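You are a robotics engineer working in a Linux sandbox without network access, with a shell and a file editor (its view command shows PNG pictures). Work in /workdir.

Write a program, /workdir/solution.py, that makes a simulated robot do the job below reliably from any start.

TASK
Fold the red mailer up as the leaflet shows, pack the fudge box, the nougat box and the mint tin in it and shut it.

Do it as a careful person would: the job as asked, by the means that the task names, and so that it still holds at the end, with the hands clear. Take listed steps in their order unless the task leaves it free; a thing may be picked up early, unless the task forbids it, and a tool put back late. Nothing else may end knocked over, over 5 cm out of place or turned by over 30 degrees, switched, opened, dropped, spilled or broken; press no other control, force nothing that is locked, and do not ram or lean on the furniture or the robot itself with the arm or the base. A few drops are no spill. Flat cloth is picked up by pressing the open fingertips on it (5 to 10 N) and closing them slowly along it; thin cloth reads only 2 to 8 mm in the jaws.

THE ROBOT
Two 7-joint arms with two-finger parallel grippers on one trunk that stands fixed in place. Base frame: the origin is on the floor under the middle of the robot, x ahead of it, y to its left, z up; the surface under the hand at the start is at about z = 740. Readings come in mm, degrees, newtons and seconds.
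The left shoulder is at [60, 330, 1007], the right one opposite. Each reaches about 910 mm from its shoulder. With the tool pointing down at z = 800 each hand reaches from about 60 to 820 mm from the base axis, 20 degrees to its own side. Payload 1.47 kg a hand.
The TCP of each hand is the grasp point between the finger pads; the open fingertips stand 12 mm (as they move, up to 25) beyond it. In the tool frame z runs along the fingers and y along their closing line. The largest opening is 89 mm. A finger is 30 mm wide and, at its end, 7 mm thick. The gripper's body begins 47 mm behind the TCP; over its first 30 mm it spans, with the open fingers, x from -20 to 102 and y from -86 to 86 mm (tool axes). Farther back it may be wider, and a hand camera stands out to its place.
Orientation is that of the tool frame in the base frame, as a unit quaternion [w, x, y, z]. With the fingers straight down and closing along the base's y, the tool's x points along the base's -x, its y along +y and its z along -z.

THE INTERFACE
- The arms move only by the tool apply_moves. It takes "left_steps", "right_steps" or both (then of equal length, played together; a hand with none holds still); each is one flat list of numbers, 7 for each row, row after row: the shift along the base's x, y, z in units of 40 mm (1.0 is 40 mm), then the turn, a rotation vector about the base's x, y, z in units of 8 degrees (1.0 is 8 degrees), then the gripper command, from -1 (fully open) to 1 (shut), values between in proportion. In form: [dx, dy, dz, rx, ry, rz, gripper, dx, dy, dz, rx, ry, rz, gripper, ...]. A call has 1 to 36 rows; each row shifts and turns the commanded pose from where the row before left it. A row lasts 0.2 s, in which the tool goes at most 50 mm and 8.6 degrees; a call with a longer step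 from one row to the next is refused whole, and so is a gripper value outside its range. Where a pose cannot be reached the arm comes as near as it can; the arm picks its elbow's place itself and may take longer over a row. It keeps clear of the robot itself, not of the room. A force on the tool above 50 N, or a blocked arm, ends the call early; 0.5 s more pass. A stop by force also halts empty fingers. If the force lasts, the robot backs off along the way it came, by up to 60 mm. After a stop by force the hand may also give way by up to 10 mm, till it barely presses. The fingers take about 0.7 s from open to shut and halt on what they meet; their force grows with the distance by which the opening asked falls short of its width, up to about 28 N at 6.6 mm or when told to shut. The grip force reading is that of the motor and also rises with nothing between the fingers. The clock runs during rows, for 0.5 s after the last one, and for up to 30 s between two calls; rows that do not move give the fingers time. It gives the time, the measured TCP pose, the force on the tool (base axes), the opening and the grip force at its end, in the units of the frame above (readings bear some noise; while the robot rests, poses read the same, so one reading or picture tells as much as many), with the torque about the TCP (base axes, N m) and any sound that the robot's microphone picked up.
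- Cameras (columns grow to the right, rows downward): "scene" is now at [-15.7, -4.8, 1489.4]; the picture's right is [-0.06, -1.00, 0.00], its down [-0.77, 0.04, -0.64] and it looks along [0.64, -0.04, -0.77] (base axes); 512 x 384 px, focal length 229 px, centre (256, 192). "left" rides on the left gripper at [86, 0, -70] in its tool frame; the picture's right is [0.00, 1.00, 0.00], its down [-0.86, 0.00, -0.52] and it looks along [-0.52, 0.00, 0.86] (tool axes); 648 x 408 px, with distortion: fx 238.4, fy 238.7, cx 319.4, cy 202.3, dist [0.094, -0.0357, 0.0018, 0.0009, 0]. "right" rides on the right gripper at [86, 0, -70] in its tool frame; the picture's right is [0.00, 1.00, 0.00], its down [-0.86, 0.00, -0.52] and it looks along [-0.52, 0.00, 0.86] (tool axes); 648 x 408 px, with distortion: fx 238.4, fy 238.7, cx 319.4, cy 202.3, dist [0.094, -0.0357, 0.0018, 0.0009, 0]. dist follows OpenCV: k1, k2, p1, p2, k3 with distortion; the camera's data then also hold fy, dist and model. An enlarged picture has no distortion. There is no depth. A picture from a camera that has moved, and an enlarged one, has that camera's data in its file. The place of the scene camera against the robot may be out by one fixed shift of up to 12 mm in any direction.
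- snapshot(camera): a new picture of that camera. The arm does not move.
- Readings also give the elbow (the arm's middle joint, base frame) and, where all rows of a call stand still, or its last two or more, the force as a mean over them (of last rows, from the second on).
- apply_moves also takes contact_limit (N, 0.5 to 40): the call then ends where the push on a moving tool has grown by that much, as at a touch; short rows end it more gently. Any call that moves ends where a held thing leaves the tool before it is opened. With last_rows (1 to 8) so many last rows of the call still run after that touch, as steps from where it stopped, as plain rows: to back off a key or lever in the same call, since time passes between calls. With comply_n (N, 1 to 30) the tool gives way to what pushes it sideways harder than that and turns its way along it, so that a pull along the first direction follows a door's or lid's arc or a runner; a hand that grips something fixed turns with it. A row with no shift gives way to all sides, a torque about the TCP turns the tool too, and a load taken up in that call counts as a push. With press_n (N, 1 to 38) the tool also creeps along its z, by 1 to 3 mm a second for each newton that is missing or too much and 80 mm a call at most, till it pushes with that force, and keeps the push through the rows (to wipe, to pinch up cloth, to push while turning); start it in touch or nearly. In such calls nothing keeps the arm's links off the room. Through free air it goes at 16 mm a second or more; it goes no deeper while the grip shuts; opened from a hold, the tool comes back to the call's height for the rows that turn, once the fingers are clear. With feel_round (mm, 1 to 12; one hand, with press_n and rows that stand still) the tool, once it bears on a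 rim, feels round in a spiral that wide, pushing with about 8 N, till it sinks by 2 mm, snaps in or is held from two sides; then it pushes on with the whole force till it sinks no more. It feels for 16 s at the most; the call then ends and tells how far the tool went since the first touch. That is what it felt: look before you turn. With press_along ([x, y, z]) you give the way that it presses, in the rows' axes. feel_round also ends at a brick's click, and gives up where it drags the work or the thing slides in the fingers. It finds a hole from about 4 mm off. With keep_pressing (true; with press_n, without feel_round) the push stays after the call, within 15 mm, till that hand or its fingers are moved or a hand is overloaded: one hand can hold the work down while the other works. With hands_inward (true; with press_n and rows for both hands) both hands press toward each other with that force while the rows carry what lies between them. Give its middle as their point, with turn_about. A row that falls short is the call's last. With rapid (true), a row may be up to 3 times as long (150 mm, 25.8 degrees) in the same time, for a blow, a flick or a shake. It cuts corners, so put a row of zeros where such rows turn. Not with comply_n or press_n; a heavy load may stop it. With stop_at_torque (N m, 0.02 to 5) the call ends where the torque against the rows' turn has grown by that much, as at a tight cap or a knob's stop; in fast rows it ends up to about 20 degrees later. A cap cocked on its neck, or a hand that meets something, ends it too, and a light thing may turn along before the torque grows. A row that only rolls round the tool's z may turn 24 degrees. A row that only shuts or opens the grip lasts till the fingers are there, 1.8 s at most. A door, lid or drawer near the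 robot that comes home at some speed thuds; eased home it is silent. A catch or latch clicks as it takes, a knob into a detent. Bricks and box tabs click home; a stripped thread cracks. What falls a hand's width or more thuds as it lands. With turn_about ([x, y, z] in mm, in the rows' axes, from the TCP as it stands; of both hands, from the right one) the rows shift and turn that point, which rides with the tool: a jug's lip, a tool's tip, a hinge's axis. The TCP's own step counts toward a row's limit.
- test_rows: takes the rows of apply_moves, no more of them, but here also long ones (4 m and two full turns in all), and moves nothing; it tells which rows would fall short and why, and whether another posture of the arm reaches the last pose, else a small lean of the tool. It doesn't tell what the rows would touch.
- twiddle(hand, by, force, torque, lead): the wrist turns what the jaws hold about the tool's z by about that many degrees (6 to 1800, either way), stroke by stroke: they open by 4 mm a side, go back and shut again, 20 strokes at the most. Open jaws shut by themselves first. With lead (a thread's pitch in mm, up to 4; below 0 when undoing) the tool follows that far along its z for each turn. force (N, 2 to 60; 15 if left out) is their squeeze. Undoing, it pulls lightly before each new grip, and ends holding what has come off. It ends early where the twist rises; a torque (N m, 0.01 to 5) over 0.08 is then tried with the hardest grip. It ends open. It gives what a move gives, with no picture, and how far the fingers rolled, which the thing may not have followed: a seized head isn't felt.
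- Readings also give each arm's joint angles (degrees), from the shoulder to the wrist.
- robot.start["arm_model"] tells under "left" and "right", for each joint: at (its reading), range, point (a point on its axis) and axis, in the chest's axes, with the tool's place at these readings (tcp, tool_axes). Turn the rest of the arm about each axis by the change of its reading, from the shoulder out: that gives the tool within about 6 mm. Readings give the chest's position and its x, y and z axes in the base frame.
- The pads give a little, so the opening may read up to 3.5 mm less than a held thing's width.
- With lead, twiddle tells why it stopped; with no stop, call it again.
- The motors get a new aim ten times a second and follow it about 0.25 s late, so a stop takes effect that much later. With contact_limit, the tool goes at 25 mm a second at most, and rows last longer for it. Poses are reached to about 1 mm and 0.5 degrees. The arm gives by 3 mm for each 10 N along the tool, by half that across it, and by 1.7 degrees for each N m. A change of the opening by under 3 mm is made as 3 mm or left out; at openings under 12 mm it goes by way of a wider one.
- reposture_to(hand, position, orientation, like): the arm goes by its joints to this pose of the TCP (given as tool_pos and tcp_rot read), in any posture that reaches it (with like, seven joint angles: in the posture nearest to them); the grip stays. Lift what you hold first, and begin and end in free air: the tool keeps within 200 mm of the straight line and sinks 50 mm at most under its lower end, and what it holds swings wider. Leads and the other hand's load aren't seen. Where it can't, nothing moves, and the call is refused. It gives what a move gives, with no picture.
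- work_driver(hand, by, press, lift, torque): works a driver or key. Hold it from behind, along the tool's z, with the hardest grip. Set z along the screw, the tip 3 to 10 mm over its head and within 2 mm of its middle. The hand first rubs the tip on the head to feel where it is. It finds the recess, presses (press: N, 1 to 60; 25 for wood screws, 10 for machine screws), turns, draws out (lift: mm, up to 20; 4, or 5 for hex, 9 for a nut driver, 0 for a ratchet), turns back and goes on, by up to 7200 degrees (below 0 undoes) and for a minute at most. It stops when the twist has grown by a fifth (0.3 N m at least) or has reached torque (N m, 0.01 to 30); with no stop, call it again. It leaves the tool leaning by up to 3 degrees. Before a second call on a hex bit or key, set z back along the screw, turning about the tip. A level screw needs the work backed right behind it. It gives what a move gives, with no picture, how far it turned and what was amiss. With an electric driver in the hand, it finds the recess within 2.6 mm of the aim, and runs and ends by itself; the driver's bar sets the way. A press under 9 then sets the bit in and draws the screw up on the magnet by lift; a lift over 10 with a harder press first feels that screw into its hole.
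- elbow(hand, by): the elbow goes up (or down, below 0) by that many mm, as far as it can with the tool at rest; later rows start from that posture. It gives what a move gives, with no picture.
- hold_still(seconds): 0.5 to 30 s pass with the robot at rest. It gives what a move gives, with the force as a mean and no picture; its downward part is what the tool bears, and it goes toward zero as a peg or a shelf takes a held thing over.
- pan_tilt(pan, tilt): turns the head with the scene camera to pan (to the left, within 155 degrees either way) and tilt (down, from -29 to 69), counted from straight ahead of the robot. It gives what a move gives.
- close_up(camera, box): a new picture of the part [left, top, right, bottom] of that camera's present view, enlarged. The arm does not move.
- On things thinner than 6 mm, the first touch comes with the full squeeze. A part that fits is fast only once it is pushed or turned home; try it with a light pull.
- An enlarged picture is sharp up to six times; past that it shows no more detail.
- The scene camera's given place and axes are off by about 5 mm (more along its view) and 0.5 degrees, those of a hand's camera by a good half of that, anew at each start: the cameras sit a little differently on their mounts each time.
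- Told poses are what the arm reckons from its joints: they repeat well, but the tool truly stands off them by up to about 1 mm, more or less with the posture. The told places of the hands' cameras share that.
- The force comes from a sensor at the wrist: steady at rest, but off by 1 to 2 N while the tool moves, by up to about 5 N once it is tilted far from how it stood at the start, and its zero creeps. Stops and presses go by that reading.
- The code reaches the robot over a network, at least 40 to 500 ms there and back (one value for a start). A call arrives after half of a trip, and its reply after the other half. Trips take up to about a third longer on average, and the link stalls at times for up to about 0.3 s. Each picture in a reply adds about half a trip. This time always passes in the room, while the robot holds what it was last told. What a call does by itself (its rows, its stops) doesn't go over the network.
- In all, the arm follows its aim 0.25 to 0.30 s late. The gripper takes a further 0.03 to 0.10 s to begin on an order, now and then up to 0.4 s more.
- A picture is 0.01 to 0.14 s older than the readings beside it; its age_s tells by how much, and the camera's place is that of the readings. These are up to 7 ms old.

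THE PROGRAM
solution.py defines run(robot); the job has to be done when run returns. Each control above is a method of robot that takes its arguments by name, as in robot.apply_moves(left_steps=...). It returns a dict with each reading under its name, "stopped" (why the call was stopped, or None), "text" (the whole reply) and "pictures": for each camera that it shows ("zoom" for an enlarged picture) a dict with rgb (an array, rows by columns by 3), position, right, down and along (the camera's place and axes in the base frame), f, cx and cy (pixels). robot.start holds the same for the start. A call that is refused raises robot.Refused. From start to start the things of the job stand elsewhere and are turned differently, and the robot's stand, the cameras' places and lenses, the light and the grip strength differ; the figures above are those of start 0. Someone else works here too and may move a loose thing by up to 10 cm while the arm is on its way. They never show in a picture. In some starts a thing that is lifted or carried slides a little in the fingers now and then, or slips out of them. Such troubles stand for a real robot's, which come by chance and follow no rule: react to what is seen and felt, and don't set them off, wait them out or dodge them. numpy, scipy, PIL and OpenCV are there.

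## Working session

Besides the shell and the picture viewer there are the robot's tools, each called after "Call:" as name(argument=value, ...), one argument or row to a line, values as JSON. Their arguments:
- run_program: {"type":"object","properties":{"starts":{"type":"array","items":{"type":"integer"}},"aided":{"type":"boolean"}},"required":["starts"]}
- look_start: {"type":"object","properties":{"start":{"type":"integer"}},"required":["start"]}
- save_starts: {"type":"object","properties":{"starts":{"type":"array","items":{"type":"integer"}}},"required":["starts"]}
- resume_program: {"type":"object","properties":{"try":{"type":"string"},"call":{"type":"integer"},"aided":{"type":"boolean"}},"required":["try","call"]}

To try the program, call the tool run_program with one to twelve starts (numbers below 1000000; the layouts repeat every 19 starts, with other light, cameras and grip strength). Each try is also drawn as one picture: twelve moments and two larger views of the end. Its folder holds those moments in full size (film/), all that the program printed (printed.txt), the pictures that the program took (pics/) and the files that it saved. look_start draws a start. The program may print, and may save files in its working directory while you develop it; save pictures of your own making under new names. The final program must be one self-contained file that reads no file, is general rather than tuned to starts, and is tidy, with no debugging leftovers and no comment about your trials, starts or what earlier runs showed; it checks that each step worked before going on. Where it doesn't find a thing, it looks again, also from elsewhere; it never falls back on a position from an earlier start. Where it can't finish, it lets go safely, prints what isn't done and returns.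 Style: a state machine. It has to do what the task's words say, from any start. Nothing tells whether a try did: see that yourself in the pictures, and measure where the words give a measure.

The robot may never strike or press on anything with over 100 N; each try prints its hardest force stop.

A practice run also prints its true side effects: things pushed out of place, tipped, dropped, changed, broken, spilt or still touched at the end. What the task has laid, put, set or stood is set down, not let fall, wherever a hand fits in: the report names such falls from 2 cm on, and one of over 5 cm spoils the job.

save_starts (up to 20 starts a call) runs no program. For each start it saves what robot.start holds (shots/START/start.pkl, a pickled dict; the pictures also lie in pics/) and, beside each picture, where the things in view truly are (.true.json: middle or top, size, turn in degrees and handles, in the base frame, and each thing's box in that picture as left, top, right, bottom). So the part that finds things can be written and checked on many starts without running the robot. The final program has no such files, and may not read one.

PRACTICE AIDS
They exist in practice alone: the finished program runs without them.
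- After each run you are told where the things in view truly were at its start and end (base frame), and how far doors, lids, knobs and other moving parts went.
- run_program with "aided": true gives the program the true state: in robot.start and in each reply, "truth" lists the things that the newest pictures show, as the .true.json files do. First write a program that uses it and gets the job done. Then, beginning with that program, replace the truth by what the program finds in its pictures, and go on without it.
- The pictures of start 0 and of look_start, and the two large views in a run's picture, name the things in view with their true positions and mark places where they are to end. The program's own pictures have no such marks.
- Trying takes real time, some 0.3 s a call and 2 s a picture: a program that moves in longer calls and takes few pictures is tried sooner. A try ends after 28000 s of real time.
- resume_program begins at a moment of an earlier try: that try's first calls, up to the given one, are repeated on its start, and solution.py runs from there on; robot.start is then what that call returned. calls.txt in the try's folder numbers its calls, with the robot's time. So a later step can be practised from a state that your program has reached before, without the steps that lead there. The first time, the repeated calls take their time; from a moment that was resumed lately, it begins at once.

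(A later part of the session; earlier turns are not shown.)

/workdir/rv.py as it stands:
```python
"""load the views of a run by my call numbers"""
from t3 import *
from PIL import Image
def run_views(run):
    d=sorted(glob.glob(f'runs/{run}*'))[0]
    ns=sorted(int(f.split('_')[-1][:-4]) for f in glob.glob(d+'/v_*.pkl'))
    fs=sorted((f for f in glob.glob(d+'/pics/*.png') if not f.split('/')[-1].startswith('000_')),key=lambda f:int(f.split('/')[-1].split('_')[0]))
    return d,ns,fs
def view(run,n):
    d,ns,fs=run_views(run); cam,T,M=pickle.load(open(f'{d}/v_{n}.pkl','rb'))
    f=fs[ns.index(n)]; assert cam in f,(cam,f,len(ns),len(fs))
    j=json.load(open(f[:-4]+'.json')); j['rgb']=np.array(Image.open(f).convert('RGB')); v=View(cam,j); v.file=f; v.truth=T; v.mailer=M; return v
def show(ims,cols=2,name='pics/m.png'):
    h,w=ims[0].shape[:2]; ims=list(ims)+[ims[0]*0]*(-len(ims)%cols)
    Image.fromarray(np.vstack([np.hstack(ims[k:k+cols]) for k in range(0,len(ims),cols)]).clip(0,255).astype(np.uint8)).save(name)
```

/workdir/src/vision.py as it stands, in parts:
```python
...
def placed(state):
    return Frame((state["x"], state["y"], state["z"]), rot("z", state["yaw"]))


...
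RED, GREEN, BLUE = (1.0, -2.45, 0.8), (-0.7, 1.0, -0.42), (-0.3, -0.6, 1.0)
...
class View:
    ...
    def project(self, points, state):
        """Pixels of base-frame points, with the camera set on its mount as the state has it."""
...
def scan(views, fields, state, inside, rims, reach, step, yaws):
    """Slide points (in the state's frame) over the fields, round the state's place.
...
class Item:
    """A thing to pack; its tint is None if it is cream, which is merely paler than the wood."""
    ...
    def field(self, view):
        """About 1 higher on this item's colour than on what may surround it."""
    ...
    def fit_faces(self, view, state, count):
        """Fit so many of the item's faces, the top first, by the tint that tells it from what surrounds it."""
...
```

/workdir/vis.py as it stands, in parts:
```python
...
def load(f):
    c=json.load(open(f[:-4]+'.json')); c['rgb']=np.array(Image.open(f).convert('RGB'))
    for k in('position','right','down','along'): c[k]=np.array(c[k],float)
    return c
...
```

```bash
cd /workdir; cat lg.sh; bash lg.sh 054_start113 | cut -c1-200 | head -110
```

```text
d=runs/$1; [ -d $d ] || d=$(ls -d runs/${1:-*}* | tail -1); echo $d; cat $d/log.txt | tr -s ' ' | grep -v 'left the tool' | cut -c1-220 | sed -n "${2:-1},\$p"; tail -4 $d/printed.txt
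runs/054_start113
== #0 survey t=0
#12 item fudge box True (490,-275,84) err(-2.8,3.0,-0.5) z=750.0 tilt=0
#12 item nougat box True (550,368,2) err(-0.1,2.3,0.5) z=749.0 tilt=0
#12 item mint tin True (571,-255,79) err(-3.9,4.0,0.8) z=749.0 tilt=0
== #15 find_edge t=20
== #25 align t=55
#29 look (517,129,25.6) sh=0.93 err(-0.9,1.5,-0.4) | 0.1s
#35 drift left [ 1.5 -0.9 -2. ] [ 0.4 -0. 0.5]
#35 drift right [-0.8 -1.6 -0.7] [-0. 0.2 -0.1]
#38 look (451,34,2.2) sh=0.94 err(-1.5,2.2,0.2) | 0.2s
#44 drift right [-1.6 0. -1.3] [0.3 0.2 0.1]
#46 look (445,36,0.5) sh=0.97 err(-1.6,2.4,-0.5) | 0.2s
== #46 raise_front_wall t=95
#47 drift right [ 0.5 1. -0.7] [-0.3 -0.2 0.1]
#49 look (445,36,0.5) sh=0.95 err(-1.8,2.2,-0.5) fw=-0/0 | 0.3s
#52 press left [-0.8 3.3 19.3]
#61 look (445,36,0.7) sh=0.89 err(-1.4,2.1,-0.3) fw=81/79 | 0.3s
== #61 raise_back_wall t=129
#62 drift left [ 0.7 -0.6 -1. ] [-0.2 0.2 -0.2]
#64 look (445,36,0.8) sh=0.90 err(-1.4,2.0,-0.2) fw=78/79 bw=-0 | 0.3s
#67 look (445,36,0.7) sh=0.92 err(-1.2,1.9,-0.3) fw=80/79 | 0.3s
#82 press right [-2.8 2.9 10.6]
#86 press right [-3.6 3.9 14.7]
#90 press left [ 3. -0.1 22.7]
#99 look (443,34,-0.6) sh=0.89 err(-0.7,2.1,-0.6) fw=76 bw=88 lid=4 | rbe~-13/-17 0.4s
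== #99 make_room t=208
== #99 fold_left_ears t=208
#102 look (443,34,-0.5) sh=0.87 err(-0.7,2.3,-0.5) fw=76 | rbe~-13/-17 0.3s
#108 look (442,35,-0.8) sh=0.72 err(-1.8,1.9,0.2) bw=86/88 | rbe~-13/-17 0.2s
#121 drift left [-1.5 0. 0. ] [0.1 0.2 0. ]
#122 look (442,35,-0.8) sh=0.82 err(-1.8,1.6,0.2) bw=73/75 lfe=86/88 lbe=88/80 | rbe~-13/-17 0.6s
== #122 fold_right_ears t=257
#128 look (442,34,-0.5) sh=0.93 err(-0.6,1.1,-0.5) fw=75 | lbe~88/80 0.3s
#134 look (442,34,-0.7) sh=0.81 err(-0.4,1.8,0.3) bw=74/76 | lbe~88/80 0.2s
#145 drift right [ 0.8 -1.9 -0.4] [ 0.1 -0. -0.2]
#148 look (442,35,-0.8) sh=0.80 err(-0.4,1.8,0.2) bw=71/73 rfe=85/88 rbe=87/88 | lbe~88/80 0.5s
== #148 right_back_wall t=311
#150 look (441,34,-0.7) sh=0.84 err(-0.6,1.1,0.3) bw=71/73 | lbe~88/80 0.2s
#156 look (441,34,-0.4) sh=0.84 err(-2.4,1.4,0.6) bw=85/88 | lbe~88/80 0.3s
== #156 fold_right_side t=328
#158 look (441,34,-0.4) sh=0.83 err(-1.3,1.2,0.6) bw=85/88 row=-0 | lbe~88/80 0.3s
#184 look (442,34,-0.7) sh=0.74 err(-0.5,2.2,0.3) bw=85/87 row=88 | lbe~88/80 rfe~85/89 riw~90/101 0.4s
#187 heard: click
#187 press right [-3.6 4.5 16.6]
== #189 fold_left_side t=386
#194 drift right [ 0.6 1.6 -0.7] [-0.2 0. -0.2]
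#196 look (441,34,-0.5) sh=0.84 err(-1.1,2.3,0.5) fw=98 | lbe~88/80 rfe~85/89 riw~90/86 0.3s
#202 look (438,34,-0.5) sh=0.83 err(-2.0,2.0,-0.5) bw=86/89 low=1 | rfe~85/89 riw~90/86 0.4s
#227 look (440,34,-1.0) sh=0.79 err(-1.4,3.0,0.0) bw=86/89 low=91 | liw~90/101 rfe~85/89 riw~90/86 0.3s
#230 heard: click
#230 press left [-3.2 1.9 16.9]
== #232 check_sides t=459
#236 drift left [ 2. -0.6 -1.1] [ 0.2 0.1 -0.3]
#238 look (440,33,-0.7) sh=0.87 err(-1.1,1.5,0.3) bw=87 low=89/90 row=91/90 | lwt~90/94 liw~90/85 rfe~85/89 riw~90/86 0.5s
== #238 pack t=467
#241 look (440,33,-0.7) sh=0.85 err(-0.9,1.4,0.3) bw=87 lid=3 | lwt~90/94 liw~90/85 rfe~85/89 riw~90/86 0.4s
#241 item fudge box False [493.0, -278.0, 750.0]
#243 item fudge box True (492,-276,84) err(-0.9,1.9,-0.0) z=750.0 tilt=0
#247 carry right touch False grip 5.3 39.6 tip [ 55.2 301.8 37.6]
#252 carry right touch False grip 5.5 39.6 tip [-5.9 40.7 83.6]
#254 carry right touch False grip 5.6 39.2 tip [-4.6 40.7 15. ]
#258 drift right [-1. 2.1 1.3] [ 0.3 0.1 -0.2]
#260 look (440,34,-0.7) sh=0.89 err(-0.9,1.5,0.3) bw=88 lid=3 | lwt~90/94 liw~90/85 rfe~85/89 riw~90/86 0.4s
#260 item fudge box True (442,-5,-2) err(-1.5,2.0,-0.6) z=753.0 tilt=0
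#260 room fudge box False [-34.4 40.2 -59.1 -18. ]
#268 look (439,31,-0.4) sh=0.83 err(-0.8,1.7,-0.4) bw=88 lid=1 | lwt~90/94 liw~90/85 rfe~85/89 riw~90/86 0.6s
#268 item fudge box True (442,-8,-1) err(-2.2,1.8,0.0) z=753.0 tilt=0
#268 room fudge box False [-34.4 40. -59.2 -18.4]
#276 look (439,28,-0.2) sh=0.84 err(-1.3,2.2,-0.2) bw=87 lid=3 | liw~90/85 rfe~85/89 riw~90/86 0.5s
#276 item fudge box True (442,-11,-1) err(-1.3,1.1,-0.0) z=753.0 tilt=0
#276 room fudge box False [-34.2 40.4 -59.6 -18.5]
#282 drift right [-0.2 -1.9 0.3] [-0. -0.1 -0. ]
#284 look (439,25,0.0) sh=0.87 err(-1.3,2.0,0.0) bw=88 lid=2 | liw~90/85 rfe~85/89 riw~90/86 0.4s
#284 item fudge box True (442,-14,-0) err(-1.3,1.7,0.6) z=753.0 tilt=0
#284 FAIL Trouble("the fudge box doesn't lie in its place")
== #286 pack t=557
#287 drift left [-0.6 -0.9 -0.9] [ 0. -0. 0.2]
#289 look (439,25,0.1) sh=0.84 err(-1.1,1.7,0.1) bw=88 lid=3 | liw~90/85 rfe~85/89 riw~90/86 0.5s
#289 item fudge box True (442,-14,-1) err(-1.2,2.1,0.2) z=753.0 tilt=0
#289 room fudge box False [-34.4 40.2 -59.1 -18. ]
#297 look (439,21,0.3) sh=0.85 err(-0.9,2.1,0.3) bw=88 lid=3 | liw~90/85 rfe~85/89 riw~90/86 0.4s
#297 item fudge box True (442,-18,-0) err(-1.8,1.9,-0.3) z=753.0 tilt=0
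#297 room fudge box False [-34.4 40. -59.6 -18.8]
#303 drift right [-0.2 1.2 -0.4] [0.2 0.3 0.1]
#305 look (439,18,0.7) sh=0.83 err(-0.9,2.5,-0.3) bw=88 lid=2 | liw~90/85 rfe~85/89 riw~90/86 0.4s
#305 item fudge box True (443,-21,-0) err(-1.2,2.0,-0.1) z=753.0 tilt=0
#305 room fudge box False [-34. 40.5 -59. -18.1]
#311 drift left [-0.8 -0.8 -0.5] [ 0.1 -0. 0.1]
#311 drift right [0.1 1.4 0.2] [ 0.3 0.2 -0.2]
#313 look (438,15,0.9) sh=0.84 err(-1.1,2.6,-0.1) bw=88 lid=2 | liw~90/85 rfe~85/89 riw~90/86 0.4s
#313 item fudge box True (442,-24,1) err(-1.4,1.7,1.0) z=753.0 tilt=0
#313 FAIL Trouble("the fudge box doesn't lie in its place")
== #315 pack t=611
#318 look (438,14,1.0) sh=0.85 err(-1.0,2.4,0.0) bw=88 lid=2 | liw~90/85 rfe~85/89 riw~90/86 0.4s
#318 item fudge box True (442,-25,0) err(-1.1,1.4,0.3) z=753.0 tilt=0
#318 room fudge box False [-34. 40.5 -59.5 -18.6]
#327 look (437,10,1.2) sh=0.84 err(-1.1,2.2,0.2) bw=88 lid=2 | liw~90/85 rfe~85/89 riw~90/86 0.4s
#327 item fudge box True (441,-29,0) err(-1.2,1.2,-0.6) z=753.0 tilt=0
#327 room fudge box False [-34.1 40.5 -59.6 -18.6]
#335 look (435,7,2.0) sh=0.85 err(-0.7,1.7,-0.0) bw=88 lid=2 | liw~90/85 rfe~85/89 riw~90/86 0.4s
#335 item fudge box True (440,-32,2) err(-1.1,2.2,0.6) z=753.0 tilt=0
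#335 room fudge box False [-33.9 40.4 -58.9 -18.3]
#343 look (437,4,2.3) sh=0.80 err(-1.3,2.0,0.3) bw=87 lid=3 | liw~90/85 rfe~85/89 riw~90/86 0.4s
#343 item fudge box True (442,-34,2) err(-1.5,2.6,-0.3) z=753.0 tilt=0
#343 FAIL Trouble("the fudge box doesn't lie in its place")
== #345 pack t=668
#348 look (437,4,2.3) sh=0.79 err(-1.1,2.0,0.3) bw=87 lid=3 | liw~90/85 rfe~85/89 riw~90/86 0.3s
#348 item fudge box True (442,-34,1) err(-1.4,2.6,-0.5) z=753.0 tilt=0
#348 room fudge box False [-34.1 40.5 -59.1 -18.1]
```

View /workdir/runs/054_start113/film.png

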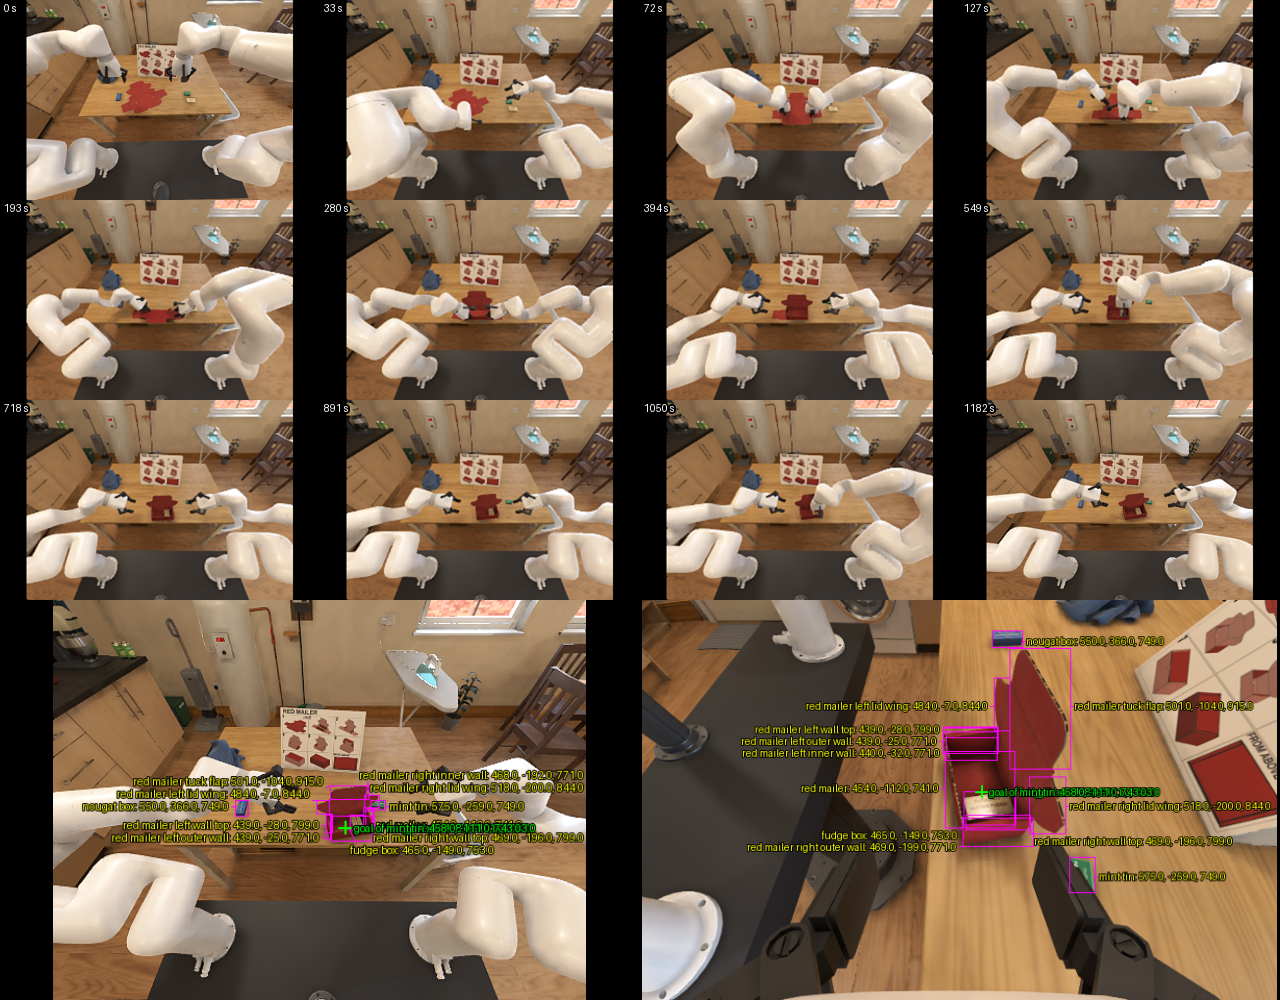

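```bash
cd /workdir && for s in 109 114 115 116; do echo "--- $s"; bash lg.sh 054_start$s | grep -v drift | grep -B7 -A7 FAIL | cut -c1-170; done; echo; grep -h "room" runs/05[04]*/log.txt | grep -v "False" | sed 's/[][]/ /g' | awk '{n=$3; a[n]=a[n] sprintf(" %.0f,%.0f", ($6+$7)/2, ($8+$9)/2)} END {for (k in a) print k, a[k]}'
```

```text
--- 109
#158 look (444,4,-0.1) sh=0.82 err(-1.0,-0.5,-0.1) bw=72/73 | lfe~83/89 lbe~89/84 0.2s
#172 look (444,4,-0.0) sh=0.82 err(-0.9,-0.4,-0.0) bw=68/69 rfe=83/89 rbe=86/87 | lfe~83/89 lbe~89/84 0.6s
== #172 right_back_wall t=399
#174 look (444,4,-0.0) sh=0.82 err(-0.8,-0.3,-0.0) bw=68/69 | lfe~83/89 lbe~89/84 rfe~83/89 0.3s
#180 look (444,3,-0.1) sh=0.86 err(-0.7,-0.6,-0.1) bw=86/87 | lfe~83/89 lbe~89/84 rfe~83/89 0.3s
== #180 fold_right_side t=418
#182 look (444,3,-0.0) sh=0.87 err(-1.0,-0.6,-0.0) bw=86/87 row=0 | lfe~83/89 lbe~89/84 rfe~83/89 0.4s
#202 FAIL Trouble('the side is not between the fingers')
== #209 fold_right_side t=477
#212 look (445,5,-0.1) sh=0.72 err(-0.4,-0.1,-0.1) fw=74 row=51/51 | lfe~83/89 lbe~89/84 rfe~83/89 riw~55/35 0.4s
#215 look (445,4,-0.2) sh=0.75 err(-0.3,-0.6,-0.2) fw=73 | lfe~83/89 lbe~89/84 rfe~83/89 riw~55/35 0.3s
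#221 look (443,5,0.3) sh=0.85 err(-1.0,-0.1,0.3) bw=83/84 row=51 | lfe~83/89 lbe~89/84 rfe~83/89 riw~55/35 0.4s
#239 heard: click
#247 look (444,4,0.2) sh=0.80 err(-1.4,-0.0,0.2) bw=87/88 row=88 | lfe~83/89 lbe~89/84 rfe~83/89 riw~90/98 0.3s
#250 press right [-3.8 3.6 15.8]
--
#325 item fudge box True (444,-39,1) err(-0.6,-2.3,0.8) z=753.0 tilt=0
#325 room fudge box True [-36.7 37.7 -62.3 -21.6]
== #325 pack t=691
#328 look (444,3,0.2) sh=0.84 err(-0.3,-0.3,0.2) bw=89 lid=2 | lfe~83/89 lwt~90/94 liw~90/85 rfe~83/89 rwt~90/94 riw~90/85 0.5s
#328 item nougat box False [512.0, 300.0, 749.0]
#330 item nougat box True (511,301,77) err(-1.0,0.8,-0.5) z=749.0 tilt=0
#334 carry left touch None grip 0.1 32.6 tip [ 65.4 291.7 37. ]
#334 FAIL Trouble('the nougat box is not in the jaws')
== #338 pack t=715
#341 look (444,3,0.2) sh=0.77 err(-0.3,-0.3,0.2) bw=89 lid=1 | lfe~83/89 lwt~90/94 liw~90/85 rfe~83/89 rwt~90/94 riw~90/85 0.4s
#341 item nougat box False [580.0, 333.0, 749.0]
#343 item nougat box True (580,334,75) err(-0.3,1.0,-0.7) z=749.0 tilt=0
#345 item nougat box True (579,334,75) err(-0.9,1.3,-0.5) z=749.0 tilt=0
#349 carry left touch False grip 8.0 35.5 tip [134.8 324.9 36. ]
#354 carry left touch False grip 7.9 35.5 tip [-5. 43.4 81.2]
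--- 114
#63 look (496,-39,0.7) sh=0.94 err(0.7,0.2,-0.3) fw=80/81 | 0.3s
== #63 raise_back_wall t=146
#66 look (496,-39,0.7) sh=0.94 err(0.8,0.2,-0.3) fw=79/81 bw=-0 | 0.3s
#69 look (496,-39,0.7) sh=0.94 err(0.8,0.1,-0.3) fw=80/81 | 0.3s
#84 press left [-2.5 2.6 9.5]
#88 press left [-3.2 2.8 12.3]
#92 press right [0.2 0. 0.8]
#92 FAIL Trouble('the fingers met nothing to press on')
== #98 raise_back_wall t=219
#103 look (493,-38,-0.2) sh=0.96 err(0.6,-0.3,-0.2) fw=76/78 bw=0 | 0.5s
#106 look (493,-38,-0.2) sh=0.95 err(0.7,-0.3,-0.2) fw=76/78 | 0.2s
#121 press left [-3. 3.1 10.6]
#125 press left [-4.1 3.7 14.4]
#129 press right [ 3.9 0.1 18.2]
#138 look (484,-37,-0.6) sh=0.55 err(0.5,0.1,-0.6) fw=100 bw=87 lid=1 | 0.5s
--- 115
== #241 pack t=476
#244 look (452,-2,-0.5) sh=0.84 err(1.7,-0.3,0.5) bw=88 lid=2 | lfe~83/89 lwt~90/94 liw~90/85 rfe~85/89 rwt~90/94 riw~90/85 0.5s
#244 item fudge box False [413.0, -302.0, 750.0]
#246 item fudge box True (414,-302,-68) err(1.5,0.4,-0.1) z=750.0 tilt=0
#250 carry right touch False grip 9.0 39.1 tip [-37. 293.2 37.1]
#255 carry right touch False grip 9.6 38.8 tip [-6.3 40.7 84.4]
#256 carry right touch True grip 9.4 39.1 tip [-5.4 40.6 69.3]
#256 FAIL Trouble("the fudge box met the mailer's rim")
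== #267 pack t=519
#270 look (477,30,3.8) sh=0.29 err(3.8,-35.9,2.8) bw=88/90 lid=-3/0 | lfe~83/89 lwt~90/94 liw~90/85 0.4s
#270 look (480,66,1.3) sh=0.71 err(7.3,-0.1,0.3) bw=94/90 lid=-3/0 | lfe~83/89 lwt~90/94 liw~90/85 0.4s
#270 item fudge box False [414.0, -303.0, 750.0]
#272 item fudge box True (415,-303,-68) err(1.5,0.5,-0.1) z=750.0 tilt=0
#276 carry right touch False grip 7.7 39.1 tip [-75.2 360.2 36.7]
#281 carry right touch False grip 8.0 39.1 tip [-5.1 41. 82.6]
--- 116
#190 look (530,-1,-0.4) sh=0.77 err(-0.6,-0.4,-0.4) bw=85/86 row=90 | rfe~83/89 riw~90/101 0.4s
#193 heard: click
#193 press right [-4.3 3.6 14.8]
== #195 fold_left_side t=403
#201 look (530,-2,-0.8) sh=0.79 err(0.5,-0.4,-0.8) fw=93 | rfe~83/89 rbe~84/89 riw~90/85 0.3s
#207 look (530,-3,-0.5) sh=0.88 err(0.1,-1.1,-0.5) bw=88/89 low=1 | rfe~83/89 rbe~84/89 riw~90/85 0.3s
#231 look (533,-3,-0.5) sh=0.80 err(-0.0,-0.8,-0.5) bw=88/89 low=-0 | rfe~83/89 rbe~84/89 riw~90/85 0.4s
#231 FAIL Trouble('the left outer wall stands at -0 degrees')
== #236 fold_left_side t=471
#239 look (534,-2,-0.4) sh=0.90 err(0.6,-1.3,-0.4) fw=94 low=0/-0 | rfe~83/89 riw~90/85 0.5s
#242 look (533,-2,-0.4) sh=0.86 err(0.4,-1.1,-0.4) fw=95 | rfe~83/89 riw~90/85 0.4s
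#248 look (534,-2,0.0) sh=0.78 err(0.9,-1.3,0.0) bw=88/89 low=1 | rfe~83/89 rbe~84/89 riw~90/85 0.4s
#273 look (534,-3,-0.1) sh=0.79 err(1.0,-0.1,-0.1) bw=88/89 low=90 | lfe~84/89 liw~90/101 rfe~83/89 rbe~84/89 riw~90/85 0.3s
#276 heard: click
#276 press left [-2.4 1.5 12.3]

fudge  3,-42 0,-42 -1,-44 4,-41 6,-43 0,-42 3,-40 4,-41 0,-42 5,-42 4,-41 3,-42 4,-42 0,-42 3,-43 -0,-44 4,-42 7,-42 5,-43 2,-43 4,-40
make_room  0,0 0,0 0,0 0,0 0,0 0,0 0,0 0,0 0,0 0,0 0,0 0,0 0,0 0,0 0,0 0,0 0,0 0,0 0,0 0,0 0,0 0,0
mint  8,2 4,4 4,-1 5,4 8,3 3,1 1,3 7,4 5,4 6,3 6,2 5,-1 4,2 5,-2 6,3 2,3 5,2 8,6 7,12 6,16 6,3
nougat  1,46 4,45 4,43 4,45 5,46 2,42 1,43 3,44 -0,44 2,46 6,46 4,42 1,44 2,42 2,44 2,43 2,45 2,46 2,44 2,45 4,46
```

```bash
cd /workdir && for f in runs/05[04]*/log.txt; do grep -B4 "room mint" $f | tr -s ' ' | grep -E "carry|item|room" | tail -3 | cut -c1-95 | tr '\n' '|' | sed "s#^#${f:14:3} #"; echo; done; bash lg.sh 054_start114 | sed -n '/#138/,+4p' | cut -c1-150; python3 - <<'E'
import pickle,glob
for f in sorted(glob.glob('runs/054_start115/v_2[4-7]*.pkl')):
    c,T,M=pickle.load(open(f,'rb')); print(f[-9:],c,[(n[11:] or 'box',t['centre'],t.get('yaw')) for n,t in T.items() if n in('red mailer','red mailer lid','red mailer right outer wall')])
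E
```

```text
19/ #299 carry right touch False grip 18.1 40.0 tip [-2.9 -2.1 25.6]|#305 item mint tin True (496,-36,-0) err(2.6,0.3,1.6) z=752.0 tilt=0|#305 room mint tin True [-21.8 38.4 -17.7 22.6]|
21/ #296 carry right touch False grip 18.6 40.0 tip [-4.9 -3.2 26. ]|#302 item mint tin True (531,2,1) err(-0.3,1.2,2.2) z=752.0 tilt=0|#302 room mint tin True [-26.9 34.6 -16.9 25.3]|
22/ #308 carry right touch True grip 18.1 39.9 tip [-3.4 -0.8 25.4]|#314 item mint tin True (487,-37,2) err(0.1,-1.1,1.2) z=752.0 tilt=0|#314 room mint tin True [-26.7 34.3 -21.4 20.2]|
23/ #293 carry right touch False grip 5.5 40.0 tip [-5.4 -3.5 25.9]|#299 item mint tin True (456,3,2) err(2.9,0.1,1.3) z=752.0 tilt=0|#299 room mint tin True [-25.3 35.7 -16.5 25. ]|
29/ #308 carry right touch False grip 4.3 40.0 tip [-4.1 -2.4 25.6]|#314 item mint tin True (503,111,2) err(3.5,1.1,0.5) z=752.0 tilt=0|#314 room mint tin True [-22.3 38.7 -18.2 23.3]|
30/ #316 carry right touch False grip 18.8 40.0 tip [-4.7 -0.1 25.3]|#322 item mint tin True (467,96,3) err(0.0,-0.0,2.5) z=752.0 tilt=0|#322 room mint tin True [-28. 34. -20.2 22.9]|
33/ #323 carry right touch False grip 18.4 40.0 tip [-4.4 -2.9 26.5]|#329 item mint tin True (443,2,2) err(-0.6,0.4,1.2) z=752.0 tilt=0|#329 room mint tin True [-29.8 31.7 -17.9 24.4]|
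34/ #309 carry right touch False grip 18.3 40.0 tip [-3.5 -1.6 26.1]|#315 item mint tin True (495,58,0) err(1.5,2.1,0.4) z=752.0 tilt=0|#315 room mint tin True [-23.4 37. -16.7 23.9]|
36/ #323 carry right touch False grip 18.5 40.0 tip [-3.8 -0.8 25.8]|#329 item mint tin True (449,2,3) err(1.7,2.8,1.1) z=752.0 tilt=0|#329 room mint tin True [-25.7 36. -17.8 24.9]|
37/ #304 carry right touch False grip 18.3 40.0 tip [-4.3 -2.4 25.5]|#310 item mint tin True (451,36,1) err(2.2,0.9,2.2) z=752.0 tilt=0|#310 room mint tin True [-24.5 37. -17.7 24.6]|
103 #304 carry right touch False grip 18.2 40.0 tip [-4.2 -3.3 24.9]|#310 item mint tin True (459,-19,2) err(0.9,-1.6,1.5) z=752.0 tilt=0|#310 room mint tin True [-24.8 36.5 -19.2 22.8]|
104 #318 carry right touch False grip 5.0 40.0 tip [-3.1 0.3 25.8]|#324 item mint tin True (480,111,1) err(1.6,-0.1,0.9) z=752.0 tilt=0|#324 room mint tin True [-25.3 35.4 -21.1 20. ]|
107 #300 carry right touch False grip 5.3 40.0 tip [-4.6 -1.2 25.8]|#306 item mint tin True (485,-130,1) err(-0.1,-0.2,2.4) z=752.0 tilt=0|#306 room mint tin True [-26.6 34.7 -19.5 22.5]|
109 #378 carry right touch False grip 18.2 40.0 tip [-3.9 -1. 25.6]|#384 item mint tin True (449,1,1) err(1.0,-3.2,0.9) z=752.0 tilt=0|#384 room mint tin True [-25.1 35.4 -22.5 18.2]|
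111 #309 item mint tin True (471,-71,1) err(1.8,0.1,1.1) z=752.0 tilt=0|#309 room mint tin True [-24.2 36.6 -17.2 24. ]|
112 #325 carry right touch False grip 18.8 39.9 tip [-4.1 -1.6 27. ]|#331 item mint tin True (442,0,-1) err(0.2,0.0,1.5) z=752.0 tilt=0|#331 room mint tin True [-28. 32.7 -17.9 23.1]|

114 #338 carry right touch False grip 18.0 40.0 tip [-4.5 -1.7 25.6]|#344 item mint tin True (490,-35,0) err(1.4,-0.6,2.2) z=752.0 tilt=0|#344 room mint tin True [-25.3 35.3 -18.4 22.6]|
115 #329 carry right touch False grip 17.7 40.1 tip [-4.7 -4.8 25.7]|#336 item mint tin True (485,72,3) err(2.5,1.7,1.1) z=752.0 tilt=0|#336 room mint tin True [-22.5 38.3 -14.6 26.6]|
116 #344 carry right touch True grip 18.0 40.0 tip [-4.5 0. 24.2]|#350 item mint tin True (540,9,-2) err(1.4,12.6,-2.5) z=752.0 tilt=0|#350 room mint tin True [-23.7 37.8 -9.2 33.3]|
117 #310 item mint tin True (492,-21,-2) err(1.1,12.2,-0.7) z=752.0 tilt=0|#310 room mint tin True [-24.6 36.1 -4.8 36.2]|
118 #293 carry right touch False grip 18.6 40.0 tip [-4.9 -3. 25.5]|#299 item mint tin True (454,5,1) err(2.0,-0.3,1.3) z=752.0 tilt=0|#299 room mint tin True [-24. 36.2 -17.5 23. ]|
#138 look (484,-37,-0.6) sh=0.55 err(0.5,0.1,-0.6) fw=100 bw=87 lid=1 | 0.5s
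#138 look (484,-37,-0.6) sh=0.55 err(0.5,0.1,-0.6) fw=100 bw=87 lid=1 | 0.5s
#141 look (484,-37,-0.6) sh=0.90 err(0.5,0.1,-0.6) fw=80 bw=87 lid=2 | 0.6s
== #141 make_room t=313
== #141 fold_left_ears t=313
v_240.pkl left [('box', [450.0, -2.0, 741.0], -91.0), ('right outer wall', [449.0, -91.0, 771.0], None)]
v_241.pkl right [('box', [450.0, -2.0, 741.0], -91.0), ('right outer wall', [449.0, -91.0, 771.0], None)]
v_243.pkl left [('box', [450.0, -2.0, 741.0], -91.0), ('right outer wall', [449.0, -91.0, 771.0], None)]
v_244.pkl right [('box', [450.0, -2.0, 741.0], -91.0), ('right outer wall', [449.0, -91.0, 771.0], None)]
v_246.pkl right [('box', [450.0, -2.0, 741.0], -91.0), ('lid', [497.0, -3.0, 844.0], None), ('right outer wall', [449.0, -91.0, 771.0], None)]
v_269.pkl left [('box', [473.0, 66.0, 741.0], -89.0), ('lid', [520.0, 67.0, 844.0], None)]
v_270.pkl right [('box', [473.0, 66.0, 741.0], -89.0), ('lid', [520.0, 67.0, 844.0], None)]
v_272.pkl right [('box', [473.0, 66.0, 741.0], -89.0), ('lid', [520.0, 67.0, 844.0], None)]
```

```bash
cd /workdir && cat > f6.py <<'E'
from rv import *
it=Item('mint tin',(60,40,18),GREEN,0); ims=[]
for r in ('054_start116','054_start117','054_start118','054_start115'):
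    d='runs/'+r
    f=sorted(glob.glob(d+'/i_*_mint.pkl'),key=lambda f:int(f.split('_')[-2]))[-1]
    ns,name,around,reach,ok,s,t=pickle.load(open(f,'rb'))
    for n in ns:
        v=view(r,n); field=cv2.GaussianBlur(it.field(v),(0,0),1)
        st,_=scan([v],[field],around,it.inside,it.rims,reach,7,np.arange(-90,90,12)); st,sc=scan([v],[field],st,it.inside,it.rims,(8,8),2,st['yaw']+np.arange(-9,10,3))
        e=lambda s:np.array([s['x']-t['centre'][0],s['y']-t['centre'][1],(s['yaw']-t['yaw']+90)%180-90])
        o=''
        for k in (6,1):
            s2,sh=it.fit_faces(v,st,k); o+=f' | {sh:.2f} {e(s2)}'
        print(r,n,v.camera,f'{sc:.2f}',e(st),o)
        c=v.project(placed(s).origin+(0,0,20),s).astype(int); ims.append(cv2.resize(v.rgb[max(c[1]-50,0):c[1]+50,c[0]-60:c[0]+60],(360,300),interpolation=cv2.INTER_CUBIC))
show(ims,4)
E
python3 f6.py
```

```text
054_start116 349 left 0.99 [1.4 2.6 0. ]  | 0.60 [1.7 0.7 2.3] | 0.57 [1.4 0.6 2. ]
054_start116 350 right 0.98 [-0.6  0.6  0. ]  | 0.65 [ 1.4 12.6 -2.5] | 0.65 [ 0.4 -0.  -1.4]
054_start117 309 left 0.97 [0.2 1.6 1. ]  | 0.50 [0.9 1.5 1.2] | 0.50 [0.5 1.6 0.4]
054_start117 310 right 0.99 [0.2 1.6 4. ]  | 0.62 [ 1.1 12.2 -0.7] | 0.68 [-0.2 -0.7  0.6]
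054_start118 298 left 0.98 [1.  1.9 0. ]  | 0.58 [ 2.  -0.3  1.3] | 0.70 [ 1.  -0.3  0.6]
054_start118 299 right 0.99 [1.  1.9 0. ]  | 0.32 [ 1.8  1.8 -1.8] | 0.62 [ 1.4  1.4 -0.3]
054_start115 335 left 0.97 [ 1.8  2.4 -2. ]  | 0.62 [2.5 1.7 1.1] | 0.65 [2.  1.6 0.1]
054_start115 336 right 0.98 [ 1.8  0.4 -2. ]  | 0.33 [ 2.5  0.4 -2. ] | 0.65 [ 2.2 -0.4 -1.1]
```

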